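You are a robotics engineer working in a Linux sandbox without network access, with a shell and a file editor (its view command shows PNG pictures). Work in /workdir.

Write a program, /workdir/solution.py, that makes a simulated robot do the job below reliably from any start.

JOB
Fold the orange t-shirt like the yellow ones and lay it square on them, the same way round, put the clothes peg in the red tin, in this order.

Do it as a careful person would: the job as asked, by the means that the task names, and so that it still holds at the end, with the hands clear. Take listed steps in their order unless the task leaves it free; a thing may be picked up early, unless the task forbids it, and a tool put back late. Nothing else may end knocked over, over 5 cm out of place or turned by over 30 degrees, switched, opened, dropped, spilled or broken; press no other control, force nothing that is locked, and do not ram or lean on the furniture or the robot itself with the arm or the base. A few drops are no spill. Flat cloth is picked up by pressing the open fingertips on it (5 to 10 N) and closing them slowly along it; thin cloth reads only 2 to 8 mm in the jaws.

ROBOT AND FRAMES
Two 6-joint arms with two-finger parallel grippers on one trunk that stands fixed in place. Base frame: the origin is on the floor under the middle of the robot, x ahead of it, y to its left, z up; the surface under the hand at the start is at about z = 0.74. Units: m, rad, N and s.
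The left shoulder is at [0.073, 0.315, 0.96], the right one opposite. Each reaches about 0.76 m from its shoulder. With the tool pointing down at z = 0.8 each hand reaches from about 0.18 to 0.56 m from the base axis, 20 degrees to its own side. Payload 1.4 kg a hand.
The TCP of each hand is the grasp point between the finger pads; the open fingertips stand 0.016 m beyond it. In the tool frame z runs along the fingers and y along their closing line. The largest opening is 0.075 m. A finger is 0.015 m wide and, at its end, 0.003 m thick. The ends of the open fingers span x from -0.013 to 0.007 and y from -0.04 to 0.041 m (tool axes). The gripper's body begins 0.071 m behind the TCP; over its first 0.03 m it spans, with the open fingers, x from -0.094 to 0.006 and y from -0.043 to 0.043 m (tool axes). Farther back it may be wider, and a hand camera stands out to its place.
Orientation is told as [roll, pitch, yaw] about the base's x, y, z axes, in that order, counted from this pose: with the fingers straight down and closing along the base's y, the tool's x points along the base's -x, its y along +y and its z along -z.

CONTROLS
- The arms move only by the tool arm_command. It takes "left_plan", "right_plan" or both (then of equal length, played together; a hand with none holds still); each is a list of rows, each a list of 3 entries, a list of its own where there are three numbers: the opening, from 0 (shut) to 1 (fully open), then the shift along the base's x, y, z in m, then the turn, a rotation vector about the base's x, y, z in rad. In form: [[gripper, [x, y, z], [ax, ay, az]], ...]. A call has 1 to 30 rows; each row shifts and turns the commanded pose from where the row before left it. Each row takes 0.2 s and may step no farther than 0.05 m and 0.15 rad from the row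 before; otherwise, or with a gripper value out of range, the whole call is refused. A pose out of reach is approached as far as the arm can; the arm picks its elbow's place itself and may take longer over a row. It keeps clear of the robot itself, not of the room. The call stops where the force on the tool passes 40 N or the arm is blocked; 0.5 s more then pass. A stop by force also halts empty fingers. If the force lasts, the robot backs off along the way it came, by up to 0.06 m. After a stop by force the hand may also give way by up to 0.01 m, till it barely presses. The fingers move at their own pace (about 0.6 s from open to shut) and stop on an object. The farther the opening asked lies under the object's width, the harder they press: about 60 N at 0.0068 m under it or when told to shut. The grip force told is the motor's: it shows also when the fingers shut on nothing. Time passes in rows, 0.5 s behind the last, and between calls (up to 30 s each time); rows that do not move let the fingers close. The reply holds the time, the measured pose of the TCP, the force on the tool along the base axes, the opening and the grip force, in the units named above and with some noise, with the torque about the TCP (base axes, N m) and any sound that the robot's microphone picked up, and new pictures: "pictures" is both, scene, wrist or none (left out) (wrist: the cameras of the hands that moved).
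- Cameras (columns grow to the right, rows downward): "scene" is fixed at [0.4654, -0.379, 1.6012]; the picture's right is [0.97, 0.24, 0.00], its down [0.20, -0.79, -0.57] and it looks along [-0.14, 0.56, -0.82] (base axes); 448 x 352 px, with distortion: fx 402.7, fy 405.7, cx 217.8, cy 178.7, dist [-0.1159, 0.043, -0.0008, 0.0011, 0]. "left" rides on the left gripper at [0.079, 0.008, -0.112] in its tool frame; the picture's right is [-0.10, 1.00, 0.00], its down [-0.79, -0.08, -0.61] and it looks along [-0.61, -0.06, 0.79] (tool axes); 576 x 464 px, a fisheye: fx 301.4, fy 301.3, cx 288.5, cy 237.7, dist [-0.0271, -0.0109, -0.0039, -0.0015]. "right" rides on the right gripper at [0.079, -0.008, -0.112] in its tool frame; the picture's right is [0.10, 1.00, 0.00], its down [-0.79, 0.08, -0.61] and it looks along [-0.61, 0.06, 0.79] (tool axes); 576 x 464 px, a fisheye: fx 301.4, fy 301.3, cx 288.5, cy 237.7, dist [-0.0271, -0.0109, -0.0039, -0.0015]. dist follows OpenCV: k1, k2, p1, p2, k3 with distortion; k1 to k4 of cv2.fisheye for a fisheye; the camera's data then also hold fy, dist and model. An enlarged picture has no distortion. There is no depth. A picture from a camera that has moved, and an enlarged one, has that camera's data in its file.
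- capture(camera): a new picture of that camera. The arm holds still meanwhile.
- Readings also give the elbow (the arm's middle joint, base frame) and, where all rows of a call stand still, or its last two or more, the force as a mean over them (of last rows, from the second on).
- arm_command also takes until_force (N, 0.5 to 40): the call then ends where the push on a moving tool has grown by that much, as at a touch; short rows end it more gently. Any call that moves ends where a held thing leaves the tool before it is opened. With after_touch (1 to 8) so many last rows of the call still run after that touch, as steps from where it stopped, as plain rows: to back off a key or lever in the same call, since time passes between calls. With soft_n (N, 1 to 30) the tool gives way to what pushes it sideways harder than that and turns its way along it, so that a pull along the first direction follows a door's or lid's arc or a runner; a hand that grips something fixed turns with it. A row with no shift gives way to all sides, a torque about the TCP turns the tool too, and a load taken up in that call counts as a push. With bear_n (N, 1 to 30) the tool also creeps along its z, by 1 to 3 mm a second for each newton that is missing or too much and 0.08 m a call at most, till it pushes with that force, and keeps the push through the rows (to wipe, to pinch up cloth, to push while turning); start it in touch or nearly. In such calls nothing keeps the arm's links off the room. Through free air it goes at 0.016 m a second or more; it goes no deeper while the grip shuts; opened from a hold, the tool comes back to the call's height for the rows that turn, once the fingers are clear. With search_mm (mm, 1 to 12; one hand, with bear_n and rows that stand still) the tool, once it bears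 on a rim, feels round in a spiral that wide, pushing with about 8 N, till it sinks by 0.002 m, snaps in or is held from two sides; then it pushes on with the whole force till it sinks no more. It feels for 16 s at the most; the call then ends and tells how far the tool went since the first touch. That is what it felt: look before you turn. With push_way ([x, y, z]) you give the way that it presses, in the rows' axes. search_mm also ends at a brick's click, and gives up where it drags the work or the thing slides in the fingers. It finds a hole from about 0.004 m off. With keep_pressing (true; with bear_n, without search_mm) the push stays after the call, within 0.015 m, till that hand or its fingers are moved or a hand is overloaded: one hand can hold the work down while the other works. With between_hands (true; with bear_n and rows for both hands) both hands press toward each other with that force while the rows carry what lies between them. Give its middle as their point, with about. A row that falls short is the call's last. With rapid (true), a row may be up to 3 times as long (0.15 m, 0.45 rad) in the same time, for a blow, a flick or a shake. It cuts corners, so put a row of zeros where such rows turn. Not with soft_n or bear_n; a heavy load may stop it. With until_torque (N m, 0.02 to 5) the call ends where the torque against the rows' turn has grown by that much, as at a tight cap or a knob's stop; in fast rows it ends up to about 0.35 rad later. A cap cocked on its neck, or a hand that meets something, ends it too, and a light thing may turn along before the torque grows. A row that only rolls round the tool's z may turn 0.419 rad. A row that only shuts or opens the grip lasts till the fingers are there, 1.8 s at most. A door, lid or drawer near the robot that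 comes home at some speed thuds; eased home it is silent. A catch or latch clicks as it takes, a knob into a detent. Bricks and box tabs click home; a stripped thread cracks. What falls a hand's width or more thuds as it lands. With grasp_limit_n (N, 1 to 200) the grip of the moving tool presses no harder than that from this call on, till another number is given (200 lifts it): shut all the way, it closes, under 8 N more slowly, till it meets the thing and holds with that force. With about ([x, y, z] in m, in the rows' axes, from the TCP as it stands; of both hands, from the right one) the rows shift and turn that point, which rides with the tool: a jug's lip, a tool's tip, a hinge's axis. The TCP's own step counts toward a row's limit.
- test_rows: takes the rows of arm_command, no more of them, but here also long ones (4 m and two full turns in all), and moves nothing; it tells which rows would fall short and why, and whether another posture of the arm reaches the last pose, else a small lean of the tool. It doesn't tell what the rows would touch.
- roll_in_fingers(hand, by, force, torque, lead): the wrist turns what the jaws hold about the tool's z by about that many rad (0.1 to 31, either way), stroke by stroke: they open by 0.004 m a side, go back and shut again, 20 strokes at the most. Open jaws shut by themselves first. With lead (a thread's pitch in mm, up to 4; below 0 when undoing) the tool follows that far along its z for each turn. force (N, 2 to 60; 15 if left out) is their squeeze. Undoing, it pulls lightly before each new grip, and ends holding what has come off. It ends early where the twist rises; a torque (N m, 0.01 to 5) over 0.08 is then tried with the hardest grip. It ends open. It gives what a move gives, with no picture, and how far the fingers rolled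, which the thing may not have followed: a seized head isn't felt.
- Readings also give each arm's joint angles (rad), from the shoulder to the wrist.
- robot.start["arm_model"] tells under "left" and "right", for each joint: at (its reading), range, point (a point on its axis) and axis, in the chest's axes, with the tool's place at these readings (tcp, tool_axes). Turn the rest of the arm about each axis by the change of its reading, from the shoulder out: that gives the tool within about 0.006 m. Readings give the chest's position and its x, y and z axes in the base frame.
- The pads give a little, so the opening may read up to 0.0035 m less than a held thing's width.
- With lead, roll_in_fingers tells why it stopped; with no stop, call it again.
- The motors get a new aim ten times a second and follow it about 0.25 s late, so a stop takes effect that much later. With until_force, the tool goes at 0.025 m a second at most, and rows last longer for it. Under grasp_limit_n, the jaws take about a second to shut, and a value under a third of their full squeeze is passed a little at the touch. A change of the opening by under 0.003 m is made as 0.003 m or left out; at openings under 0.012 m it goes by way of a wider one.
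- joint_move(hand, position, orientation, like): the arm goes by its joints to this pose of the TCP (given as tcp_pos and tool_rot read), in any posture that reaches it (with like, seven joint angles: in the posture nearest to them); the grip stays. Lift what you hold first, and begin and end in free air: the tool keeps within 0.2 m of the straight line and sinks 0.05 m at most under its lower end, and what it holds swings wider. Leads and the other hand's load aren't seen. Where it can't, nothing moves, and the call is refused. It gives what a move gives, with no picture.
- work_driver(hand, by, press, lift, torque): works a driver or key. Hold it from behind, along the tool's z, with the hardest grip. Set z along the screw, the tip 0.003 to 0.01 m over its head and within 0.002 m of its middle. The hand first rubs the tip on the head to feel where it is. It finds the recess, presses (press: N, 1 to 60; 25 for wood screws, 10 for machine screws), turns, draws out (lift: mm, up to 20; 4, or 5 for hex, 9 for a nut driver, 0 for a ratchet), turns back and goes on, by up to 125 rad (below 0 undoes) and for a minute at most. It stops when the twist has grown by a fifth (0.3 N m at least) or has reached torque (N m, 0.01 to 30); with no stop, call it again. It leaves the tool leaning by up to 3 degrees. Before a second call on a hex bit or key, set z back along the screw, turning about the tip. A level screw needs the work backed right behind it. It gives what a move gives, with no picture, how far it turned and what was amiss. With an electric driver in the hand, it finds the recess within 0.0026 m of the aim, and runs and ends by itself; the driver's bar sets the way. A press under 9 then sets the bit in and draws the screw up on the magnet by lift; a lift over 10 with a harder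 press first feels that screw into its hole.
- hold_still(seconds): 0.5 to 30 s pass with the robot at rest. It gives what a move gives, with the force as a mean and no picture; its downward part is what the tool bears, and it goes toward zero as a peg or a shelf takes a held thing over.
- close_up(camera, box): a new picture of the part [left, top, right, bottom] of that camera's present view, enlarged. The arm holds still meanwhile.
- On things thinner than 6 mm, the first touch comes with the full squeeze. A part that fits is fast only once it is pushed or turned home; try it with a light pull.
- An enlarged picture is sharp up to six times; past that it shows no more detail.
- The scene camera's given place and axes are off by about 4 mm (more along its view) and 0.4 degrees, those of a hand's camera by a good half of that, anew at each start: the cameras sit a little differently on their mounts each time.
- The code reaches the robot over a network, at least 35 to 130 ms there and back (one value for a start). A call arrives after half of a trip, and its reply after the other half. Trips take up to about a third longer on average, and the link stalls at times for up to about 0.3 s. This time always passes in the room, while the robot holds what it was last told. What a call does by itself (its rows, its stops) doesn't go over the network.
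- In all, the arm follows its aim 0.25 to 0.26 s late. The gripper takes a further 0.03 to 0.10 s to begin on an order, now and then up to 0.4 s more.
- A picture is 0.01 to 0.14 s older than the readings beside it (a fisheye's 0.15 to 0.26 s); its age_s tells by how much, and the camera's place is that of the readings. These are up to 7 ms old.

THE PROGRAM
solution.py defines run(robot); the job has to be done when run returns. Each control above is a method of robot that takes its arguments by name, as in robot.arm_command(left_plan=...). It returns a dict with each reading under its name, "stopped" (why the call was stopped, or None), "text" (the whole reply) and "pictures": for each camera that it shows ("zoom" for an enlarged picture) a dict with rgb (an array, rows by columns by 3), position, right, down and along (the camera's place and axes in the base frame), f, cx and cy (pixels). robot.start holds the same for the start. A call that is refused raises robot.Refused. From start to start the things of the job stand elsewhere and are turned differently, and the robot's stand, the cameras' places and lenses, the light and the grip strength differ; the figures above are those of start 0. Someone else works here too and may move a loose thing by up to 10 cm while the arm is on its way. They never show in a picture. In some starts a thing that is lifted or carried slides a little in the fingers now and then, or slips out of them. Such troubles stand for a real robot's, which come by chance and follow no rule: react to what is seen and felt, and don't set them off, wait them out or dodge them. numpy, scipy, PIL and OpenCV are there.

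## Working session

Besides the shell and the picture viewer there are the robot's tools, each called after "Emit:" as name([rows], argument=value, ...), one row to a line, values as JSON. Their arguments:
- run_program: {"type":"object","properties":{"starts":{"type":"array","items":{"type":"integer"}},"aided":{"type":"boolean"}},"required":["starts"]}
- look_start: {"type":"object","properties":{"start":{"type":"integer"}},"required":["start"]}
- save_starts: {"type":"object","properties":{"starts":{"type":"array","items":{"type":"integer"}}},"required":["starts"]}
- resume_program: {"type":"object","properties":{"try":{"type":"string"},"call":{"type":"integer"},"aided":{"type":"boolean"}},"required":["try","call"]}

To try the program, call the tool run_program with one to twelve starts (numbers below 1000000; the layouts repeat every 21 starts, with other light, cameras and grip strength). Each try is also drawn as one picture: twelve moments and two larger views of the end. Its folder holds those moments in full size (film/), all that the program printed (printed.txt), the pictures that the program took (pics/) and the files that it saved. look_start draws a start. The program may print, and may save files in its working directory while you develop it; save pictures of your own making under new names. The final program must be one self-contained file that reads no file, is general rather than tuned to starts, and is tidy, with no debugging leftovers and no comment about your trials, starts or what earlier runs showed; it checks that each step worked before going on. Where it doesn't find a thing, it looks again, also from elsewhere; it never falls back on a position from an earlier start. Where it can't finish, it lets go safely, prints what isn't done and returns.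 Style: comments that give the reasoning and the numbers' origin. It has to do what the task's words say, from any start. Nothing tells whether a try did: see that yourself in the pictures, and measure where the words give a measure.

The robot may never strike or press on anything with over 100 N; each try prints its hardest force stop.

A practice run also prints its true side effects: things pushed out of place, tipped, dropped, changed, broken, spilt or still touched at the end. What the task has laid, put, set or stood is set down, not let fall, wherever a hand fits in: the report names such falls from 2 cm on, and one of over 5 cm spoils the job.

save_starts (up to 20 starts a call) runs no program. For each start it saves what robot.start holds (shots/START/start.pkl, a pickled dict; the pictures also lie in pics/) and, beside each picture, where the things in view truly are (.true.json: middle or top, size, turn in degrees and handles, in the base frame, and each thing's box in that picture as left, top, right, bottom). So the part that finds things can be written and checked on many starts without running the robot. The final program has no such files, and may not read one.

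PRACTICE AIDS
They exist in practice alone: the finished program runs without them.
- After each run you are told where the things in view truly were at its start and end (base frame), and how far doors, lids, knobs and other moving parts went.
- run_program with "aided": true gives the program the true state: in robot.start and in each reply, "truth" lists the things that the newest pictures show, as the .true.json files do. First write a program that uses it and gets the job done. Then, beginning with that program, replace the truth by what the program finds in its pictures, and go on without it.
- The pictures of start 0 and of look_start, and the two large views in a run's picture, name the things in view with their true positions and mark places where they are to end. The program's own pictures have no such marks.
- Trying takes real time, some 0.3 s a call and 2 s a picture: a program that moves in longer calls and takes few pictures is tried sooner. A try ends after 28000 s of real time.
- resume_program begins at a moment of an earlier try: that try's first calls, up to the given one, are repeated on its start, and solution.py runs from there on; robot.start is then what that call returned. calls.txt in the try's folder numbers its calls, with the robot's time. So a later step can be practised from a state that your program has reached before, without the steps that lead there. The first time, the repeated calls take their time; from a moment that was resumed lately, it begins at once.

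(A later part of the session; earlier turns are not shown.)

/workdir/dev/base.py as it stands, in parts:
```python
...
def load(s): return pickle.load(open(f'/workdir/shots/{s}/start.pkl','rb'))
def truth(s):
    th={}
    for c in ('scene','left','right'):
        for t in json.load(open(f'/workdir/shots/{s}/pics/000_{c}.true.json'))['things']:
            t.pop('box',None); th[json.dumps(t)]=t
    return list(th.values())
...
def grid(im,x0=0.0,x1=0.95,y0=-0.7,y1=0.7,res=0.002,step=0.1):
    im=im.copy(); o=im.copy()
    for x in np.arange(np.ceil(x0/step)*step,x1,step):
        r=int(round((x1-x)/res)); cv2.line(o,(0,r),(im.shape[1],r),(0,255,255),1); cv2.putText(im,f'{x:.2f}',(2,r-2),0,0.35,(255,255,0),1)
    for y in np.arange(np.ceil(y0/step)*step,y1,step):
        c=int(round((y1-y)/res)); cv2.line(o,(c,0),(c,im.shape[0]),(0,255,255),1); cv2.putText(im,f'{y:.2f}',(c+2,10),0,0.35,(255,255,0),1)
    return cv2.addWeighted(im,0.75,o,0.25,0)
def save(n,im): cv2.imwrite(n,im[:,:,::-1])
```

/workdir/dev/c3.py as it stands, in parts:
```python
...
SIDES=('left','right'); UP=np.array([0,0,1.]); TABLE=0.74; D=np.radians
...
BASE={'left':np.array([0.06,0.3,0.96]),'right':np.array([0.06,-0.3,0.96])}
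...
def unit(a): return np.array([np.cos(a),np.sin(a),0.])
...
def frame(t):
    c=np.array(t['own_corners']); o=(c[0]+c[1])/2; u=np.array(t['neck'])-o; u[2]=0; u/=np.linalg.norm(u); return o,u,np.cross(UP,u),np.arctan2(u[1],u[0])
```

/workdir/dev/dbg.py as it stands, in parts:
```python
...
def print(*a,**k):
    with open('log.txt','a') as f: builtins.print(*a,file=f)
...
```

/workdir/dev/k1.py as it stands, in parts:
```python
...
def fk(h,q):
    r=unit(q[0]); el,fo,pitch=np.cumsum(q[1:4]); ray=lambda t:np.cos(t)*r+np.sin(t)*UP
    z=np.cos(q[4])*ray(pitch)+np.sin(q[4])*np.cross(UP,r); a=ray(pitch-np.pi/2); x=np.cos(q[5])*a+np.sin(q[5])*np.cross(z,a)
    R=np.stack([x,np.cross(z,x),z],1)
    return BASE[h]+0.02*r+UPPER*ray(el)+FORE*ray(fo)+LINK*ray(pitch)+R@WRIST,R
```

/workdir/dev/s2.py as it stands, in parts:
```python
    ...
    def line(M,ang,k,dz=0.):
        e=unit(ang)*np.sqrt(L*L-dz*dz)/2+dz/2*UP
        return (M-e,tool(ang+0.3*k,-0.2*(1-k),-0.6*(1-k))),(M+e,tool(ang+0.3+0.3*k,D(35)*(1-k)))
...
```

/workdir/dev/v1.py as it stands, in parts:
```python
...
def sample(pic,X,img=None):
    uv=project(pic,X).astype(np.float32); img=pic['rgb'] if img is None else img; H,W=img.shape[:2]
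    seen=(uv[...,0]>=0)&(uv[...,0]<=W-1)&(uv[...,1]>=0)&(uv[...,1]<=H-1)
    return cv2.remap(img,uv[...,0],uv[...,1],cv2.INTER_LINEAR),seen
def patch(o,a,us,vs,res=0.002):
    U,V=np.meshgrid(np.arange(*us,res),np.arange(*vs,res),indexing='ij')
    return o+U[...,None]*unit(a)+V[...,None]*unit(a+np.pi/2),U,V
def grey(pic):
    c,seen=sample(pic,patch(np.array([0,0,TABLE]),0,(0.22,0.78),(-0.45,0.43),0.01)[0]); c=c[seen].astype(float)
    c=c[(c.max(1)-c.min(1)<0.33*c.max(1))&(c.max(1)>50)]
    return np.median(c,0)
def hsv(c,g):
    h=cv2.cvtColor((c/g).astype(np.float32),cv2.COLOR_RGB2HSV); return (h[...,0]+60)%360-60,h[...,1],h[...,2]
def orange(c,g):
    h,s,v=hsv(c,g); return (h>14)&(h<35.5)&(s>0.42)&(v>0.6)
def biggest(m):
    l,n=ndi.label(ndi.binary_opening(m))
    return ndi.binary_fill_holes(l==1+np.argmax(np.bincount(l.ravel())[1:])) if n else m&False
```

```bash
cd /workdir/dev; cat k1.py; cat e11.py; cat dbg.py; cat v1.py; cat s2.py; cat e9.py
```

```text
WRIST=np.array([0.044,0,0.1663]); UPPER,FORE,LINK=0.264,0.2522,0.074
def ik(h,p,R):
    w=p-R@WRIST-BASE[h]; az=bearing(w); r=unit(az); z=R[:,2]; x=R[:,0]
    pitch=np.arctan2(z[2],z@r); out=flat(w)-0.02-LINK*np.cos(pitch); up=w[2]-LINK*np.sin(pitch); d=min(np.hypot(out,up),UPPER+FORE-1e-6)
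    el=np.arctan2(up,out)+np.arccos((d*d+UPPER**2-FORE**2)/(2*d*UPPER)); fo=np.arctan2(up,out)-np.arccos((d*d+FORE**2-UPPER**2)/(2*d*FORE))
    a=np.sin(pitch)*r-np.cos(pitch)*UP
    return np.array([az,el,fo-el,(pitch-fo+np.pi)%(2*np.pi)-np.pi,np.arcsin(np.clip(z@np.cross(UP,r),-1,1)),np.arctan2(np.cross(a,x)@z,a@x)])
def fk(h,q):
    r=unit(q[0]); el,fo,pitch=np.cumsum(q[1:4]); ray=lambda t:np.cos(t)*r+np.sin(t)*UP
    z=np.cos(q[4])*ray(pitch)+np.sin(q[4])*np.cross(UP,r); a=ray(pitch-np.pi/2); x=np.cos(q[5])*a+np.sin(q[5])*np.cross(z,a)
    R=np.stack([x,np.cross(z,x),z],1)
    return BASE[h]+0.02*r+UPPER*ray(el)+FORE*ray(fo)+LINK*ray(pitch)+R@WRIST,R
import pickle
def run(robot):
    b=Bot(robot); rng=np.random.default_rng(layout(robot)); rec=[]
    for h,sg in zip(SIDES,(1,-1)):
        P=np.array([0.35,0.27*sg,0.97]); b.last=robot.joint_move(hand=h,position=P.tolist(),orientation=[0,0,0]); b.aim[h]=(P,tool(0))
    print(b.last['text'][:200])
    for i in range(56):
        qs={}
        for h,sg in zip(SIDES,(1,-1)):
            q0=ik(h,*b.aim[h])
            while True:
                if i%4==0:
                    tip=np.array([rng.uniform(0.27,0.72),sg*rng.uniform(0.13,0.3),rng.uniform(0.86,1.08)]); R=lean(h,tip,tool(rng.uniform(-1.2,1.2),rng.uniform(-0.1,0.6),rng.uniform(-0.3,0.3)),0.025)[0]
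                    q=ik(h,tip-R@TIP,R)
                else: q=q0+rng.normal(size=6)*[0.05,0.09,0.09,0.1,0.12,0.12]
                ok=True
                for k in np.linspace(0,1,6)[1:]:
                    p,R=fk(h,q0+(q-q0)*k); ok&=strain(h,p+R@TIP,R,0.012)<=0 and p[2]>0.86 and p[0]>0.25 and 0.12<p[1]*sg<0.33
                if ok: break
            qs[h]=(q0,q)
        for n in range(3,30):
            rows={}
            for h,(q0,q) in qs.items():
                ps=[fk(h,q0+(q-q0)*k) for k in np.linspace(0,1,n+1)]; ps[0]=b.aim[h]
                rows[h]=[[1.,(c[0]-a[0]).tolist(),rvec(c[1]@a[1].T).tolist()] for a,c in zip(ps,ps[1:])]
            if all(np.linalg.norm(r[1])<0.045 and np.linalg.norm(r[2])<0.145 for v in rows.values() for r in v): break
        ok=b.send(rows)
        for h in SIDES: rec.append((h,ok,qs[h][0],qs[h][1],ik(h,b.pos(h),b.R(h)),b.last[h+'_joint angles']))
        if not ok: b.say('bad',SIDES)
    pickle.dump(rec,open('rec.pkl','wb'))
import builtins
def print(*a,**k):
    with open('log.txt','a') as f: builtins.print(*a,file=f)
def things(robot,name): return [t for t in robot.capture(camera='scene')['truth'] if t['name'].startswith(name)]
NECKS= [[0.661, -0.06], [0.698, -0.138], [0.635, -0.036], [0.613, -0.184], [0.692, -0.062], [0.645, -0.166], [0.653, -0.164], [0.663, -0.164], [0.661, -0.129], [0.631, -0.162], [0.632, -0.186], [0.688, -0.077], [0.626, -0.223], [0.764, -0.159], [0.64, -0.099], [0.63, -0.126], [0.654, -0.041], [0.704, -0.151], [0.619, -0.1], [0.702, -0.043], [0.639, -0.024]]
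def layout(robot): return int(np.argmin(np.linalg.norm(np.array(NECKS)-[t for t in robot.start['truth'] if t['name'].startswith('orange')][0]['neck'][:2],axis=1)))
from scipy import ndimage as ndi
def sample(pic,X,img=None):
    uv=project(pic,X).astype(np.float32); img=pic['rgb'] if img is None else img; H,W=img.shape[:2]
    seen=(uv[...,0]>=0)&(uv[...,0]<=W-1)&(uv[...,1]>=0)&(uv[...,1]<=H-1)
    return cv2.remap(img,uv[...,0],uv[...,1],cv2.INTER_LINEAR),seen
def patch(o,a,us,vs,res=0.002):
    U,V=np.meshgrid(np.arange(*us,res),np.arange(*vs,res),indexing='ij')
    return o+U[...,None]*unit(a)+V[...,None]*unit(a+np.pi/2),U,V
def grey(pic):
    c,seen=sample(pic,patch(np.array([0,0,TABLE]),0,(0.22,0.78),(-0.45,0.43),0.01)[0]); c=c[seen].astype(float)
    c=c[(c.max(1)-c.min(1)<0.33*c.max(1))&(c.max(1)>50)]
    return np.median(c,0)
def hsv(c,g):
    h=cv2.cvtColor((c/g).astype(np.float32),cv2.COLOR_RGB2HSV); return (h[...,0]+60)%360-60,h[...,1],h[...,2]
def orange(c,g):
    h,s,v=hsv(c,g); return (h>14)&(h<35.5)&(s>0.42)&(v>0.6)
def biggest(m):
    l,n=ndi.label(ndi.binary_opening(m))
    return ndi.binary_fill_holes(l==1+np.argmax(np.bincount(l.ravel())[1:])) if n else m&False
def stand(h,P,yaw,spare=0.02):
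    az=bearing(P-BASE[h]); best=None
    for k in np.arange(0,1.01,0.1):
        y=yaw+k*((az-yaw+np.pi)%(2*np.pi)-np.pi)
        for p in np.arange(0,1.3,0.03):
            if strain(h,P,tool(y,p),spare)<=0:
                c=p+0.5*abs(y-yaw)
                if best is None or c<best[0]: best=(c,tool(y,p))
                break
    return best[1] if best else tool(az,1.2)
def both(b,tag,ls,**k): return b.move(tag,left=[l[0] for l in ls],right=[l[1] for l in ls],**k)
PARK={'left':(np.array([0.3,0.36,0.95]),tool(0)),'right':(np.array([0.22,-0.52,0.93]),tool(-0.9))}
def park(b,hs=SIDES,d=0*UP):
    b.move('park',speed=0.22,**{h:[(b.tip(h)+0.04*UP+d,b.R(h)),(np.r_[(b.tip(h)+d)[:2],0.88],b.R(h)),PARK[h]] for h in hs})
def op1(b,robot):
    o,u,v,a=frame([t for t in robot.start['truth'] if t['name'].startswith('orange')][0])
    Ph=o+0.02*u+0.0945*v; Ps=o+0.415*u+0.0945*v; B=BASE['right']
    d=0
    while flat(Ps-d*u-B)>0.62 and (Ph-d*u)[0]>0.21: d+=0.005
    b.grip['left']=0.4; b.grip['right']=0.4
    b.move('clear',speed=0.24,left=[(np.array([0.3,0.25,0.95]),tool(0)),(Ph+0.06*UP,tool(a,-0.3))],right=[(np.array([0.38,-0.2,0.93]),tool(0,0.3)),(np.array([0.52,-0.28,0.87]),tool(0,0.6))])
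    b.pinch(op=0.4,left=(Ph,tool(a,-0.3)))
    b.move('pull',speed=0.1,left=(Ph-d*u+0.02*UP,tool(a-0.3,-0.3,-0.6)))
    t=things(robot,'orange')[0]
    c=np.array(t['own_corners']); v2=c[3]-c[2]; v2[2]=0; v2/=np.linalg.norm(v2); u2=np.cross(v2,UP); a2=bearing(u2)
    Ps=np.array(t['neck'])-0.024*u2+0.0945*v2; az=bearing(Ps-B)
    b.pinch(op=0.4,right=(Ps,tool(az,D(35))))
    at=D(-100); u=unit(at); v=np.cross(UP,u); O=np.array([0.25,-0.29,TABLE])-0.41*u; L=0.388
    P0=b.tip('left'); d=b.tip('right')-P0; a0=bearing(d); print('L0',np.linalg.norm(d)); M0=P0+d/2; M0[2]=TABLE
    def line(M,ang,k,dz=0.):
        e=unit(ang)*np.sqrt(L*L-dz*dz)/2+dz/2*UP
        return (M-e,tool(ang+0.3*k,-0.2*(1-k),-0.6*(1-k))),(M+e,tool(ang+0.3+0.3*k,D(35)*(1-k)))
    Me=O+0.215*u; M1=Me+0.35*v
    both(b,'lift',[line(M0+0.09*UP+[0,0.02,0],a0-0.08,0)]+[line(M0+(M1-M0)*k*k+(0.1+0.245*min(1,k*1.6))*UP,a0+(at+0.15-a0)*k,k,0.06*k) for k in (0.2,0.4,0.6,0.8,1)],speed=0.15)
    Z=[O+i*u+j*v for i in(-0.04,0.47) for j in(-0.03,0.38)]
    both(b,'lay',[line(Me+0.23*v+0.25*UP,at+0.1,1,0.04),line(Me+0.1*v+0.125*UP,at+0.03,1,0.02),line(Me+0.012*UP,at,1)],speed=0.1,tol=0.01)
    S={h:b.tip(h) for h in SIDES}
    b.jaws({h:[0.35] for h in SIDES})
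    park(b,d=-0.01*v); b.zoom(Z)
    u=S['right']-S['left']; u[2]=0; u/=np.linalg.norm(u); O=S['left']-0.02*u; O[2]=TABLE
    return O,bearing(u),Z
def op2(b,robot,O,a,Z):
    u=unit(a); v=np.cross(UP,u); c=np.array(things(robot,'orange')[0]['own_corners']); print('corners',[[round((p-O)@u,3),round((p-O)@v,3)] for p in c])
    Pl=c[1]+0.02*u-0.016*v; Pr=c[2]-0.008*u-0.022*v; Pl[2]=Pr[2]=TABLE
    Rs={'left':stand('left',Pl,a+1.2),'right':stand('right',Pr,a+1.2)}
    b.grip={h:0.4 for h in SIDES}
    both(b,'go',[((Pl+0.1*UP,Rs['left']),(Pr+0.1*UP,Rs['right']))],speed=0.22)
    at=b.pinch(op=0.4,left=(Pl,Rs['left']),right=(Pr,Rs['right']))
    way={}
    for h,P,top in (('left',Pl,0.05),('right',Pr,0.085)):
        w=(P-O)@v; w1=0.385-w
        way[h]=[(P+(w1-w)*(1-np.cos(t))/2*v+(0.018+(top-0.018)*np.sin(t))*UP,rot(u*0.4*t/np.pi)@Rs[h]) for t in np.pi*np.array([.35,.5,.65,.8,1])]
    b.move('fold',speed=0.1,tol=0.008,**way)
    b.jaws({h:[0.35] for h in SIDES})
    park(b,d=-0.01*v); b.zoom(Z)
    t=things(robot,'orange')[0]; print('corners',[[round((p-O)@u,3),round((p-O)@v,3)] for p in np.array(t['own_corners']+[t['neck']])],t['top_z'])
def slide(b,start,pivot,to,ang,n=5,op=0.):
    for h in start: b.grip[h]=op
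    b.move('above',speed=0.22,**{h:[(P+0.1*UP,R),(P+0.03*UP,R)] for h,(P,R) in start.items()})
    press=dict(bear_n=n,push_way=[0,0,-1]); b.jaws({h:[op]*6 for h in start},**press)
    way={h:[(pivot+(to-pivot)*k+rot(UP*ang*k)@(b.tip(h)-pivot),rot(UP*ang*k)@b.R(h)) for k in np.linspace(0,1,7)[1:]] for h in start}
    b.move('slide',speed=0.1,turn=0.6,kw=press,**way)
def outline(b,G,C,a,r=0.2,z=0.012):
    pic=b.near(C,r); X,U,V=patch(C+z*UP,a,(-r,r),(-r,r)); c,seen=sample(pic,X); m=biggest(orange(c,G)&seen)
    P=np.stack([U[m],V[m]],1); ts=np.arange(-0.5,0.5,0.01)
    def ext(t): q=P@np.array([[np.cos(t),-np.sin(t)],[np.sin(t),np.cos(t)]]); return np.percentile(q,[1,99],axis=0)
    t=ts[np.argmin([np.prod(np.diff(ext(t),axis=0)) for t in ts])]; e=ext(t); u=unit(a+t); v=np.cross(UP,u); size=(e[1]-e[0])/0.98
    C=C+e[:,0].mean()*u+e[:,1].mean()*v; print('outline',C.round(3).tolist(),round(np.degrees(a+t)),size.round(3).tolist(),'fill',round(m.sum()*4e-6/np.prod(size),3))
    return C,a+t,size
def run(robot):
    b=Bot(robot); lay=layout(robot); G=grey(b.cam)
    spin,roll,gop={1:(1,20,.7),4:(0,20,.7),13:(1,50,.8),8:(0,50,.8),3:(1,35,1),11:(0,35,1)}[lay]; roll=D(roll)
    t=max([t for t in robot.start['truth'] if t['name'].startswith('folded')],key=lambda t:t['centre'][2])
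    O,a,Z=op1(b,robot); op2(b,robot,O,a,Z); u=unit(a); v=np.cross(UP,u)
    C,a,size=outline(b,G,O+0.22*u+0.095*v,a,0.27); u=unit(a); v=np.cross(UP,u)
    if spin:
        C2=np.array([0.47,-0.05,TABLE])
        slide(b,{'left':(C-0.13*u,tool(a+1.57)),'right':(C+0.13*u,tool(0.9))},C,C2,-np.pi-a)
        park(b); C,a,size=outline(b,G,C2,-np.pi,0.27); u=unit(a); v=np.cross(UP,u)
    n=np.array(things(robot,'orange')[0]['neck']); un=(n-C)@u; w=size[1]/2-0.026
    Pn,Pf=C+(un-0.018)*u-w*v,C+(un-0.018)*u+w*v
    if spin:
        R0={'left':rot([-0.2,0,0])@tool(a+np.pi),'right':rot([0.2,0,0])@tool(a+np.pi)}; R1={'left':rot([-0.3,0,0])@tool(a+np.pi),'right':rot([0.3,0,0])@tool(a+np.pi)}
    else:
        R0={'left':tool(a+D(10),D(35)),'right':tool(a,D(-25))}; R1={'left':tool(a+D(10),D(35),D(10)),'right':tool(a+D(30),D(-20))}
    b.grip={h:0.6 for h in SIDES}
    both(b,'go',[((Pn+0.1*UP,R0['left']),(Pf+0.1*UP,R0['right']))],speed=0.22)
    b.pinch(op=0.6,left=(Pn,R0['left']),right=(Pf,R0['right']))
    hem=-size[0]/2; M=(Pn+Pf)/2; span=un-0.018-(hem+0.02)
    def pair(k,z): return (M-span*k*u-w*v+z*UP,slerp(R0['left'],R1['left'],min(1,2*k))),(M-span*k*u+w*v+z*UP,slerp(R0['right'],R1['right'],min(1,2*k)))
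    both(b,'fold',[pair(0.07,0.08),pair(0.25,0.14),pair(0.5,0.16)],speed=0.12); b.near(C,0.22)
    both(b,'fold',[pair(0.75,0.13),pair(0.93,0.07),pair(1,0.028)],speed=0.1,tol=0.008)
    b.jaws({h:[0.35] for h in SIDES}); park(b,d=-0.01*u)
    C,a,size=outline(b,G,C+(hem+0.11)*u,a+np.pi); print(things(robot,'orange'))
    C2=np.array([0.39,-0.04,TABLE])
    if spin: slide(b,{'left':(C,stand('left',C,a))},C,C2,-a,op=1)
    else: slide(b,{'left':(C,stand('left',C,0.1))},C,C2,-a,op=1)
    park(b,['left']); C,a,size=outline(b,G,C2,0); u=unit(a); v=np.cross(UP,u)
    Lg=size[0]-0.055; M=C+(Lg-size[0]/2)*u; half=0.0375*gop
    w=size[1]/2+0.008-half*np.cos(roll); z=half*np.sin(roll)
    def pair(P,a,w,rl,rr,k=0):
        u=unit(a); v=np.cross(UP,u); return (P+w*v,rot(-v*k)@rot(-u*rl)@tool(a)),(P-w*v,rot(-v*k)@rot(u*rr)@tool(a))
    b.grip={h:gop for h in SIDES}
    both(b,'go',[pair(M+0.12*UP,a,w+0.01,roll,roll),pair(M+(z+0.03)*UP,a,w+0.01,roll,roll)],speed=0.2)
    both(b,'near',[pair(M+(z+0.01)*UP,a,w+0.005,roll,roll)],speed=0.1,tol=0.006)
    press=dict(bear_n=4,push_way=[0,0,-1]); b.jaws({h:[gop]*5 for h in SIDES},**press)
    b.send({h:[[gop,(-sg*v*0.005).tolist(),[0,0,0]]]*5 for h,sg in zip(SIDES,(1,-1))},**press); b.say('in',SIDES); b.near(M,0.13)
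    b.jaws({h:list(np.linspace(gop,0,8)[1:])+[0,0] for h in SIDES},creep=-0.002*np.sin(roll),**press); b.near(M,0.13)
    M=(b.tip('left')+b.tip('right'))/2; w=flat(b.tip('left')-b.tip('right'))/2+0.003; print('w',w)
    r1=max(roll,0.3)
    both(b,'lift',[pair(M+0.06*UP-0.01*u,a,w,r1,r1),pair(M+0.16*UP-0.08*u,a,w,r1,r1,0.2),pair(M+0.23*UP-0.1*u,a,w,r1,r1,0.4)],speed=0.1); b.near(M+0.1*UP-0.1*u,0.14)
    A=D(t['yaw']+90); U=unit(A); N=np.array(t['centre'][:2]+[0.782])-0.112*U
    both(b,'carry',[pair(N+0.03*U+(Lg+0.06)*UP,A,w,0.2,0.8,0.4)],speed=0.15,tol=0.012); b.near(N+0.05*U+0.1*UP,0.14)
    both(b,'lay',[pair(N+0.03*U+(Lg+0.01)*UP,A,w,0.2,0.8,0.4),pair(N+0.55*Lg*U+0.75*Lg*UP,A,w,0.15,0.8,0.3),pair(N+0.88*Lg*U+0.4*Lg*UP,A,w,0.1,0.8,0.1),pair(N+Lg*U+0.025*UP,A,w,0,0.8)],speed=0.08,tol=0.01)
    Z=[N+i*U+j*np.cross(UP,U)+k*UP for i in (-0.04,0.27) for j in (-0.13,0.13) for k in (-0.04,0.06)]; b.zoom(Z)
    b.jaws({h:[0.4] for h in SIDES}); V=np.cross(UP,U)
    b.move('off',speed=0.1,left=[(b.tip('left')+0.02*V+0.01*UP,b.R('left')),(b.tip('left')+0.02*V+0.07*UP,b.R('left'))],right=[(b.tip('right')-0.035*V+0.01*UP,b.R('right')),(b.tip('right')-0.06*V+0.06*UP,b.R('right'))])
    b.move('up',left=(np.array([0.27,0.45,0.99]),tool(0)),right=(np.array([0.28,-0.3,0.93]),tool(0.3)))
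    b.zoom(Z); print('N',N.round(3).tolist(),A); print(things(robot,'orange'))
```

```bash
cd /workdir/dev; cat > an16.py <<'E'
import pickle,numpy as np,glob
np.set_printoptions(precision=4,suppress=True,linewidth=200)
exec(open('c3.py').read()); exec(open('k1.py').read())
import matplotlib; matplotlib.use('Agg'); import matplotlib.pyplot as plt
fig,ax=plt.subplots(4,6,figsize=(24,14))
for k,f in enumerate(sorted(glob.glob('../runs/015_start*/rec.pkl'))):
    rec=pickle.load(open(f,'rb'))
    for hi,h in enumerate(SIDES):
        r=[x for x in rec if x[0]==h]; print(f,h,len(r),sum(not x[1] for x in r))
        q0=np.array([x[2] for x in r]); q=np.array([x[3] for x in r]); m=np.array([x[4] for x in r])
        for j in range(6):
            ax[hi,j].plot(np.clip(q[:,j]-q0[:,j],-.3,.3),(q-m)[:,j],'.',color='C%d'%k)
            mp=np.r_[m[:1],m[:-1]]
            ax[2+hi,j].plot(np.clip((q-mp)[1:,j],-.3,.3),(q-m)[1:,j],'.',color='C%d'%k)
for a in ax.ravel(): a.grid()
plt.tight_layout(); plt.savefig('o.png',dpi=70)
E
python3 an16.py
```

```text
Traceback (most recent call last):
  File "/workdir/dev/an16.py", line 4, in <module>
    import matplotlib; matplotlib.use('Agg'); import matplotlib.pyplot as plt
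    ^^^^^^^^^^^^^^^^^
ModuleNotFoundError: No module named 'matplotlib'
```

```bash
cd /workdir/dev; cat > plot.py <<'E'
import numpy as np,cv2
COL=[(200,0,0),(0,150,0),(0,0,220),(0,160,200),(180,0,180),(120,120,0),(0,0,0)]
def panel(series,title='',W=330,H=260):
    im=np.full((H,W,3),255,np.uint8); xs=np.concatenate([s[0] for s in series]); ys=np.concatenate([s[1] for s in series])
    x0,x1,y0,y1=xs.min(),xs.max(),ys.min(),ys.max()
    f=lambda x,y:(int(10+(x-x0)/(x1-x0+1e-12)*(W-20)),int(H-10-(y-y0)/(y1-y0+1e-12)*(H-35)))
    cv2.line(im,f(x0,0),f(x1,0),(200,200,200)); cv2.line(im,f(0,y0),f(0,y1),(200,200,200))
    for k,(x,y) in enumerate(series):
        for a,b in zip(x,y): cv2.circle(im,f(a,b),2,COL[k%7],-1)
    cv2.putText(im,f'{title} x{x0:.2f}..{x1:.2f} y{y0:.3f}..{y1:.3f}',(2,12),0,0.42,(0,0,0)); cv2.rectangle(im,(0,0),(W-1,H-1),(0,0,0))
    return im
def grid(ps,n): cv2.imwrite('o.png',np.vstack([np.hstack(ps[i:i+n]) for i in range(0,len(ps),n)]))
E
cat > an16.py <<'E'
import pickle,numpy as np,glob
from plot import *
np.set_printoptions(precision=4,suppress=True,linewidth=200)
exec(open('c3.py').read()); exec(open('k1.py').read())
ps=[]
R=[pickle.load(open(f,'rb')) for f in sorted(glob.glob('../runs/015_start*/rec.pkl'))]
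for h in SIDES:
    for j in range(6):
        S=[]
        for rec in R:
            r=[x for x in rec if x[0]==h]
            q0=np.array([x[2] for x in r]); q=np.array([x[3] for x in r]); m=np.array([x[4] for x in r]); mp=np.r_[m[:1],m[:-1]]
            S.append((np.clip((q-mp)[1:,j],-.3,.3),(q-m)[1:,j]))
        ps.append(panel(S,h[0]+str(j)))
print([sum(not x[1] for x in r) for r in R])
grid(ps,6)
E
python3 an16.py
```

```text
[0, 0, 0, 0, 0]
```

View /workdir/dev/o.png

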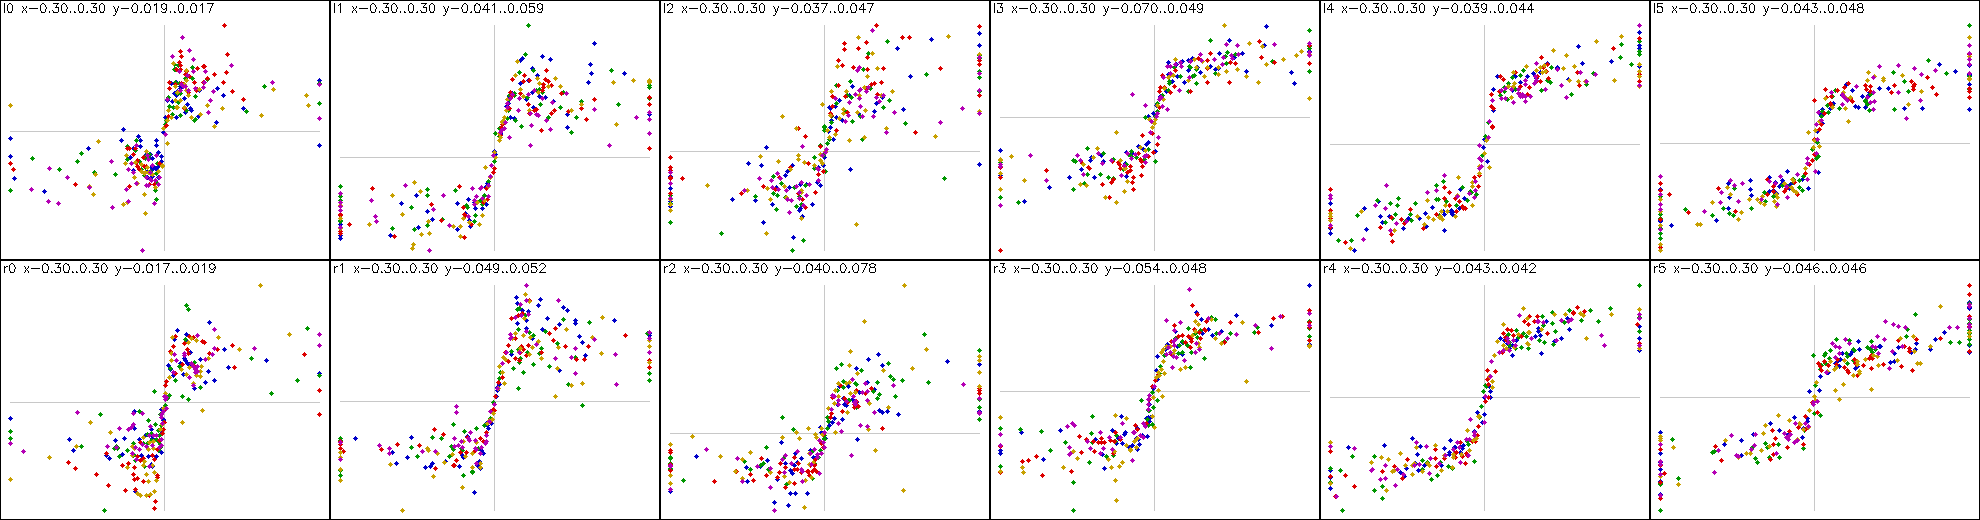

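```bash
cd /workdir/dev; cat > an17.py <<'E'
import pickle,numpy as np,glob
from plot import *
np.set_printoptions(precision=4,suppress=True,linewidth=200)
exec(open('c3.py').read()); exec(open('k1.py').read())
R=[pickle.load(open(f,'rb')) for f in sorted(glob.glob('../runs/015_start*/rec.pkl'))]
rows=[]
for k,rec in enumerate(R):
    for h in SIDES:
        r=[x for x in rec if x[0]==h]
        for i in range(1,len(r)): rows.append((k,h,r[i][2],r[i][3],r[i-1][4],r[i][4],np.array(r[i][5]),np.array(r[i-1][5])))
Q=np.array([r[3] for r in rows]); MP=np.array([r[4] for r in rows]); M=np.array([r[5] for r in rows]); J=np.array([r[6] for r in rows])
# relation of ik coordinates to joint readings
for j,(jj,s) in enumerate(zip((0,1,3,4,5,6),(1,1,1,1,1,1))):
    A=np.c_[J[:,jj],np.ones(len(J))]; c=np.linalg.lstsq(A,M[:,j],rcond=None)[0]; print('read',j,c,np.std(A@c-M[:,j]))
def tau(h,q):
    p,Rr=fk(h,q); el,fo,pi=np.cumsum(q[1:4]); r=unit(q[0])
    c3=(p-0.1*Rr[:,2]-BASE[h])@r-0.02-UPPER*np.cos(el)-FORE*np.cos(fo)
    return np.array([np.cos(el),np.cos(fo),c3])
T=np.array([tau(r[1],r[5]) for r in rows]); E=Q-M; DM=M-MP
pred=np.zeros_like(E)
for j in range(6):
    s=np.sign(DM[:,j]); ok=abs(DM[:,j])>0.03
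    X=np.c_[np.ones(len(s)),T,s,s[:,None]*T,np.clip(DM[:,j],-.25,.25)]
    c=np.linalg.lstsq(X[ok],E[ok,j],rcond=None)[0]; print(j,c,'res',np.std((X@c-E[:,j])[ok]).round(4),'simple',np.mean((s*E[:,j])[ok]).round(4),np.mean(E[ok,j]).round(4),np.std((s*E[:,j])[ok]).round(4))
    pred[:,j]=X@c
    print('   per arm',[np.mean((s*(E[:,j]-pred[:,j]))[ok&np.array([r[0]==k and r[1]==h for r in rows])]).round(3) for k in range(5) for h in SIDES])
    print('   bias   ',[np.mean(((E[:,j]-pred[:,j]))[ok&np.array([r[0]==k and r[1]==h for r in rows])]).round(3) for k in range(5) for h in SIDES])
ok=(abs(DM[:,:4])>0.02).all(1)
d=np.array([fk(r[1],r[3]-p)[0]-fk(r[1],r[5])[0] for r,p in zip(rows,pred)]); d0=np.array([fk(r[1],r[3])[0]-fk(r[1],r[5])[0] for r in rows])
print(ok.sum(),d[ok].std(0),d0[ok].mean(0),d0[ok].std(0))
print(np.corrcoef((E-pred)[ok].T))
grid([panel([(DM[:,j].clip(-.12,.12),E[:,j])],str(j),500,400) for j in range(6)],3)
E
python3 an17.py
```

```text
read 0 [0.0856 0.0032] 0.27292828378642103
read 1 [-1.0003  1.5707] 0.0011155624692373764
read 2 [-1.0004  0.2411] 0.0017265164401509072
read 3 [-0.9998 -0.2405] 0.0014200036924443835
read 4 [ 0.0762 -0.1611] 0.27074295937997916
read 5 [0.2208 0.0178] 0.6991806081692187
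0 [ 0.009   0.0006 -0.0094 -0.0028  0.0126 -0.0031 -0.0042 -0.0066 -0.0043] res 0.0032 simple 0.0067 -0.0 0.0034
   per arm [np.float64(-0.002), np.float64(0.001), np.float64(-0.001), np.float64(-0.0), np.float64(0.001), np.float64(0.002), np.float64(-0.0), np.float64(0.001), np.float64(0.001), np.float64(-0.001)]
   bias    [np.float64(0.0), np.float64(-0.0), np.float64(0.0), np.float64(-0.001), np.float64(0.002), np.float64(-0.002), np.float64(-0.0), np.float64(-0.001), np.float64(0.0), np.float64(0.001)]
1 [ 0.0131  0.0038 -0.0114 -0.0315 -0.0151  0.0148  0.0351  0.0067 -0.0008] res 0.0065 simple 0.0245 0.0031 0.0084
   per arm [np.float64(0.003), np.float64(0.002), np.float64(-0.001), np.float64(-0.001), np.float64(-0.002), np.float64(-0.0), np.float64(0.002), np.float64(-0.001), np.float64(-0.001), np.float64(-0.0)]
   bias    [np.float64(0.002), np.float64(0.003), np.float64(0.001), np.float64(-0.002), np.float64(-0.003), np.float64(0.001), np.float64(-0.0), np.float64(-0.003), np.float64(-0.001), np.float64(0.003)]
2 [-0.0576  0.0012  0.0621  0.0143 -0.0066 -0.0012  0.025   0.0159  0.0073] res 0.0111 simple 0.0182 0.0033 0.012
   per arm [np.float64(-0.001), np.float64(0.004), np.float64(0.002), np.float64(0.002), np.float64(0.001), np.float64(0.0), np.float64(-0.004), np.float64(-0.0), np.float64(-0.001), np.float64(-0.002)]
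   bias    [np.float64(0.001), np.float64(-0.003), np.float64(-0.001), np.float64(0.002), np.float64(0.007), np.float64(-0.004), np.float64(-0.0), np.float64(0.001), np.float64(0.001), np.float64(-0.005)]
3 [ 0.0265 -0.0012 -0.0256 -0.0341  0.031   0.001  -0.0088  0.0414  0.0268] res 0.0075 simple 0.027 0.0012 0.0081
   per arm [np.float64(0.001), np.float64(-0.001), np.float64(0.002), np.float64(-0.001), np.float64(0.003), np.float64(0.001), np.float64(-0.001), np.float64(-0.001), np.float64(0.001), np.float64(-0.004)]
   bias    [np.float64(0.001), np.float64(0.003), np.float64(-0.0), np.float64(-0.001), np.float64(-0.003), np.float64(-0.0), np.float64(0.001), np.float64(-0.003), np.float64(0.003), np.float64(0.001)]
4 [-0.0001  0.0005  0.0003 -0.0006  0.0214  0.0001  0.0005  0.0029  0.0296] res 0.005 simple 0.0257 -0.0008 0.0055
   per arm [np.float64(0.002), np.float64(-0.002), np.float64(-0.0), np.float64(0.002), np.float64(0.0), np.float64(0.001), np.float64(0.001), np.float64(0.0), np.float64(-0.003), np.float64(-0.0)]
   bias    [np.float64(0.0), np.float64(-0.001), np.float64(0.001), np.float64(-0.001), np.float64(-0.0), np.float64(0.001), np.float64(0.0), np.float64(0.0), np.float64(-0.001), np.float64(0.0)]
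5 [ 0.0019 -0.0008 -0.0017 -0.0101  0.0087 -0.0007  0.006   0.0051  0.0559] res 0.0061 simple 0.0224 0.0018 0.0076
   per arm [np.float64(-0.001), np.float64(-0.001), np.float64(0.001), np.float64(0.002), np.float64(0.0), np.float64(-0.002), np.float64(0.003), np.float64(-0.004), np.float64(0.001), np.float64(0.002)]
   bias    [np.float64(0.0), np.float64(0.0), np.float64(-0.001), np.float64(-0.001), np.float64(0.001), np.float64(-0.002), np.float64(-0.0), np.float64(-0.002), np.float64(0.002), np.float64(0.002)]
150 [0.002  0.0019 0.0028] [ 0.0006 -0.0006  0.0018] [0.0073 0.0047 0.0102]
[[ 1.      0.0325 -0.1697  0.1239 -0.1918  0.2462]
 [ 0.0325  1.     -0.6579  0.5299  0.019  -0.0248]
 [-0.1697 -0.6579  1.     -0.5208 -0.1372  0.0704]
 [ 0.1239  0.5299 -0.5208  1.      0.0793  0.0181]
 [-0.1918  0.019  -0.1372  0.0793  1.     -0.0815]
 [ 0.2462 -0.0248  0.0704  0.0181 -0.0815  1.    ]]
```

View /workdir/dev/o.png

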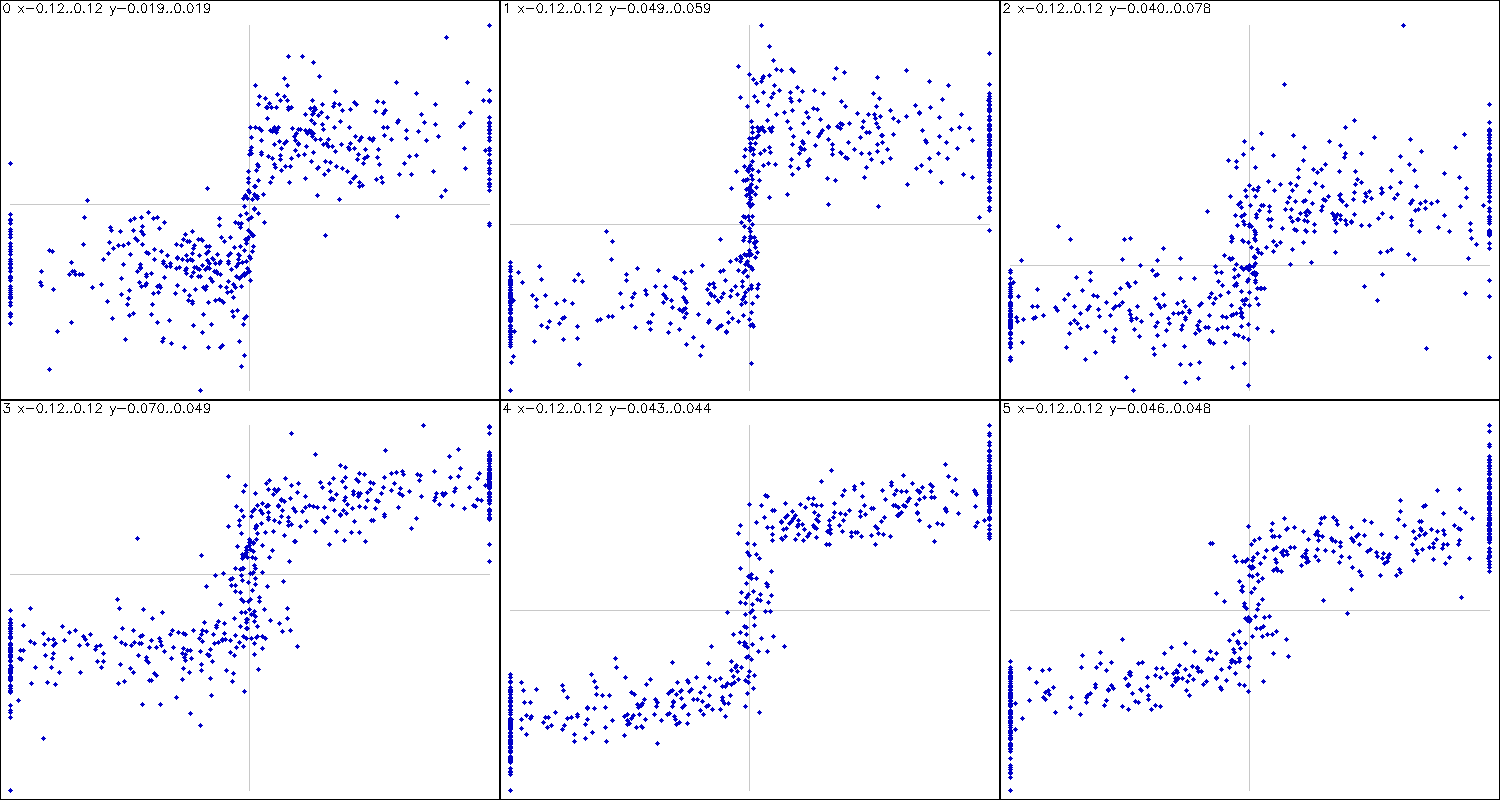

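```bash
cd /workdir/dev; cat zs.py; ls ../runs/013_start1/pics | grep png | tr '\n' ' '; python3 zs.py 13 1,4 0,1,2,3,4,5,6,7 250
```

```text
"zs.py RUN starts idxs [W] [kind]"
import sys,glob,cv2,numpy as np
W=int(sys.argv[4]) if len(sys.argv)>4 else 280; H=int(W*352/448); kind=sys.argv[5] if len(sys.argv)>5 else 'zoom'
rows=[]
for s in sys.argv[2].split(','):
    fs=sorted(glob.glob(f'/workdir/runs/{int(sys.argv[1]):03d}_start{s}/pics/*{kind}.png')); ims=[]
    for n in sys.argv[3].split(','):
        try: f=fs[int(n)]; im=cv2.resize(cv2.imread(f),(W,H),interpolation=cv2.INTER_AREA); cv2.putText(im,f's{s} '+f.split('/')[-1][:3],(3,15),0,0.5,(0,0,255),2)
        except IndexError: im=np.zeros((H,W,3),np.uint8)
        ims.append(im)
    rows.append(ims)
if len(rows[0])==1:
    ims=[r[0] for r in rows]; c=min(len(ims),max(1,1400//W))
    while len(ims)%c: ims.append(0*ims[0])
    rows=[ims[i:i+c] for i in range(0,len(ims),c)]
cv2.imwrite('/workdir/dev/o.png',np.vstack([np.hstack(r) for r in rows]))
000_left.png 000_right.png 000_scene.png 011_scene.png 027_zoom.png 028_scene.png 043_zoom.png 044_scene.png 045_zoom.png 052_zoom.png 053_scene.png 088_zoom.png 094_zoom.png 095_scene.png 101_zoom.png 108_zoom.png 111_zoom.png 113_zoom.png 117_zoom.png 120_zoom.png 125_zoom.png 126_scene.png 
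```

View /workdir/dev/o.png

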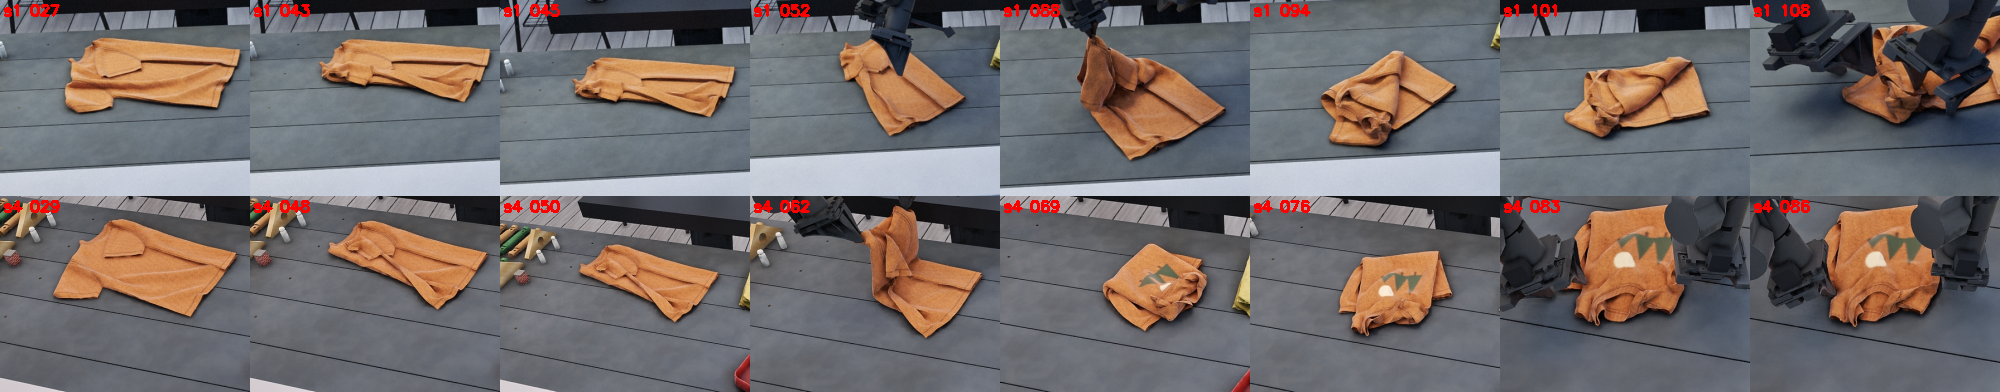

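```bash
cd /workdir/dev; cat base.py | head -40; cat v2.py; cat f2.py; cat mk.sh; cat log.sh; cat ov.py; nproc
```

```text
import numpy as np, cv2, pickle, json
from scipy.spatial.transform import Rotation as Rot
DOWN=np.diag([-1.,1.,-1.])
def load(s): return pickle.load(open(f'/workdir/shots/{s}/start.pkl','rb'))
def truth(s):
    th={}
    for c in ('scene','left','right'):
        for t in json.load(open(f'/workdir/shots/{s}/pics/000_{c}.true.json'))['things']:
            t.pop('box',None); th[json.dumps(t)]=t
    return list(th.values())
def loadpic(path):
    p=json.load(open(path+'.json')); p={k:(np.array(v) if isinstance(v,list) else v) for k,v in p.items()}
    p['rgb']=cv2.imread(path+'.png')[:,:,::-1].copy(); return p
def project(p,X):
    d=np.asarray(X,float)-p['position']
    x,y,z=d@p['right'],d@p['down'],d@p['along']
    fy=p.get('fy',p['f'])
    if p.get('model')=='fisheye':
        r=np.hypot(x,y); t=np.arctan2(r,z); k=p['dist']
        td=t*(1+k[0]*t**2+k[1]*t**4+k[2]*t**6+k[3]*t**8); s=td/np.maximum(r,1e-9)
        u,v=x*s,y*s; ok=t<1.15
    else:
        ok=z>0.01; z=np.where(ok,z,1); u,v=x/z,y/z
        if 'dist' in p and p.get('model')=='radial':
            k1,k2,p1,p2,k3=p['dist']; r2=u*u+v*v; ok=ok&(r2<1.2); g=1+k1*r2+k2*r2**2+k3*r2**3
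            u,v=u*g+2*p1*u*v+p2*(r2+2*u*u), v*g+p1*(r2+2*v*v)+2*p2*u*v
    return np.stack([np.where(ok,p['f']*u+p['cx'],-1e4),np.where(ok,fy*v+p['cy'],-1e4)],-1)
def ortho(p,z=0.742,x0=0.0,x1=0.95,y0=-0.7,y1=0.7,res=0.002):
    xs=np.arange(x1,x0,-res); ys=np.arange(y1,y0,-res)
    X,Y=np.meshgrid(xs,ys,indexing='ij')
    uv=project(p,np.stack([X,Y,np.full_like(X,z)],-1)).astype(np.float32)
    return cv2.remap(p['rgb'],uv[...,0],uv[...,1],cv2.INTER_LINEAR)
def grid(im,x0=0.0,x1=0.95,y0=-0.7,y1=0.7,res=0.002,step=0.1):
    im=im.copy(); o=im.copy()
    for x in np.arange(np.ceil(x0/step)*step,x1,step):
        r=int(round((x1-x)/res)); cv2.line(o,(0,r),(im.shape[1],r),(0,255,255),1); cv2.putText(im,f'{x:.2f}',(2,r-2),0,0.35,(255,255,0),1)
    for y in np.arange(np.ceil(y0/step)*step,y1,step):
        c=int(round((y1-y)/res)); cv2.line(o,(c,0),(c,im.shape[0]),(0,255,255),1); cv2.putText(im,f'{y:.2f}',(c+2,10),0,0.35,(255,255,0),1)
    return cv2.addWeighted(im,0.75,o,0.25,0)
def save(n,im): cv2.imwrite(n,im[:,:,::-1])
from scipy.optimize import least_squares
HALF=[(0,0),(0,0.1665),(0.275,0.166),(0.255,0.195),(0.345,0.252),(0.41,0.155),(0.447,0.06),(0.434,0)]
SHIRT=np.array(HALF+[(u,-v) for u,v in HALF[-2:0:-1]])
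def rim(poly,step=0.01,margin=0.006):
    P=[];N=[]
    for a,b in zip(poly,np.roll(poly,-1,0)):
        L=np.linalg.norm(b-a); t=(b-a)/L
        for k in np.linspace(margin,L-margin,max(2,int(L/step))): P.append(a+t*k); N.append([-t[1],t[0]])
    return np.array(P),np.array(N)
from base import load,truth
from c3 import *
import cmodel
CP=np.load('/workdir/dev/cpar.npy')
def conf(h,tip,R):
    "joint points from the closed form"
    p=tip-R@TIP; W=p-R@np.array([0.044,0,0.1663]); w=W-BASE[h]; az=bearing(w); r=unit(az); n=np.cross(UP,r); z=R[:,2]
    e=z-(z@n)*n; e/=np.linalg.norm(e); a5=np.cross(e,n); P4=W-0.074*e; S=BASE[h]+0.02*r; d=P4-S; L=np.linalg.norm(d)
    el=np.arctan2(d[2],d@r)+np.arccos(np.clip((L*L+0.264**2-0.2522**2)/(2*L*0.264),-1,1)); E=S+0.264*(np.cos(el)*r+np.sin(el)*UP)
    sg=1 if h=='left' else -1
    return p,R,np.array([BASE[h]-0.041*UP,S,E,P4,W+0.0394*a5,W+0.0353*z]),np.array([UP,n,n,n,sg*a5,z])
def clear(**c):
    cf={}; e={}
    for h,(tip,R) in c.items():
        R,e[h]=lean(h,np.array(tip,float),R); cf[h]=[np.array(a)[None] for a in conf(h,np.array(tip,float),R)]
    o,S=cmodel.dists(CP,cf,np.zeros(1)); o={k[0]:int(round(float(v[0])*1000)) for k,v in o.items()}
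    for h in c:
        o['t'+h[0]]=int(np.degrees(np.arccos(np.clip(-cf[h][1][0][2,2],-1,1))))
        if e[h]>-0.004: o['X'+h[0]]=int(e[h]*1000)
    return o
def fmt(o): return ' '.join(f'{k}{v}' for k,v in o.items())
def pile(s):
    t=max([x for x in truth(s) if x['name'].startswith('folded')],key=lambda x:x['centre'][2]); return np.array(t['centre'][:2]+[0.782]),D(t['yaw']+90)
#!/bin/bash
cd /workdir/dev; cat "$@" > ../solution.py; date
#!/bin/bash
d=/workdir/runs/$(printf %03d $1)_start$2; cat $d/log.txt $d/printed.txt 2>/dev/null | sed -e 's/, /,/g' -e 's/  */ /g' -e 's/as far as the arm can: //' | cut -c1-${3:-230}
"ov.py RUN starts box(x0,x1,y0,y1,z) idx(list of zoom indices) [W]"
import sys,glob
from base import *
x0,x1,y0,y1,z=map(float,sys.argv[3].split(',')); W=int(sys.argv[5]) if len(sys.argv)>5 else 420
rows=[]
for s in sys.argv[2].split(','):
    fs=sorted(glob.glob(f'/workdir/runs/{int(sys.argv[1]):03d}_start{s}/pics/*zoom.png')); ims=[]
    for n in sys.argv[4].split(','):
        p=loadpic(fs[int(n)][:-4]); res=(y1-y0)/W
        im=grid(ortho(p,z,x0,x1,y0,y1,res),x0,x1,y0,y1,res,0.05); cv2.putText(im,f's{s} {fs[int(n)][-12:-9]}',(40,28),0,0.5,(255,0,0),2); ims.append(im)
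    rows.append(ims)
if len(rows[0])==1:
    ims=[r[0] for r in rows]; c=max(1,1400//W)
    if len(ims)>c:
        while len(ims)%c: ims.append(0*ims[0])
    rows=[ims[i:i+c] for i in range(0,len(ims),c)]
save('/workdir/dev/o.png',np.vstack([np.hstack(r) for r in rows]))
2
```

```bash
cd /workdir/dev; cat > an18.py <<'E'
from base import load,truth,save,grid
exec(open('c3.py').read()); exec(open('v1.py').read())
acc=0;cnt=0;cov=0; col=0
S=list(range(23))+[42]
for s in S:
    p=load(s)['pictures']['scene']; t=[x for x in truth(s) if x['name'].startswith('orange')][0]
    o,u,v,a=frame(t); o[2]=0.743; G=grey(p)
    X,U,V=patch(o,a,(-0.04,0.49),(-0.3,0.3),0.001); c,seen=sample(p,X); m=biggest(orange(c,G)&seen)
    hs=hsv(c,G); known=seen&(m|(hs[2]>0.7))
    acc=acc+m; cnt=cnt+known; col=col+(c/G)*known[...,None]
    X,_,_=patch(np.array([0,0,0.74]),0,(0.1,0.8),(-0.5,0.55),0.002); cov=cov+sample(p,X)[1]
M=acc/np.maximum(cnt,1); col=col/np.maximum(cnt,1)[...,None]
cs=max(cv2.findContours((M>0.5).astype(np.uint8),cv2.RETR_EXTERNAL,cv2.CHAIN_APPROX_NONE)[0],key=len)
print([(round(U[i,j],3),round(V[i,j],3)) for j,i in cv2.approxPolyDP(cs,2.5,True)[:,0]])
a=np.clip(col*110,0,255).astype(np.uint8)[::-1,::-1]
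b=cv2.applyColorMap((cov/len(S)*255).astype(np.uint8)[::-1,::-1],cv2.COLORMAP_JET)[...,::-1].copy(); b[(cov==len(S))[::-1,::-1]]=90
b=grid(b,0.1,0.8,-0.5,0.55,0.002); b=np.vstack([b,np.zeros((a.shape[0]-b.shape[0],b.shape[1],3),np.uint8)])
save('o.png',np.hstack([a,b]))
E
python3 an18.py | sed 's/np.float64//g'
```

```text
[((-0.004), (0.16)), ((-0.006), (0.119)), ((-0.003), (0.07)), ((-0.005), (-0.14)), ((-0.001), (-0.16)), ((0.01), (-0.167)), ((0.254), (-0.166)), ((0.26), (-0.173)), ((0.249), (-0.196)), ((0.249), (-0.204)), ((0.258), (-0.212)), ((0.285), (-0.224)), ((0.332), (-0.253)), ((0.351), (-0.246)), ((0.406), (-0.15)), ((0.448), (-0.051)), ((0.439), (-0.03)), ((0.434), (0.001)), ((0.435), (0.018)), ((0.447), (0.048)), ((0.447), (0.058)), ((0.431), (0.086)), ((0.396), (0.172)), ((0.352), (0.247)), ((0.341), (0.258)), ((0.329), (0.259)), ((0.248), (0.207)), ((0.248), (0.199)), ((0.257), (0.174)), ((0.25), (0.168)), ((0.011), (0.168))]
```

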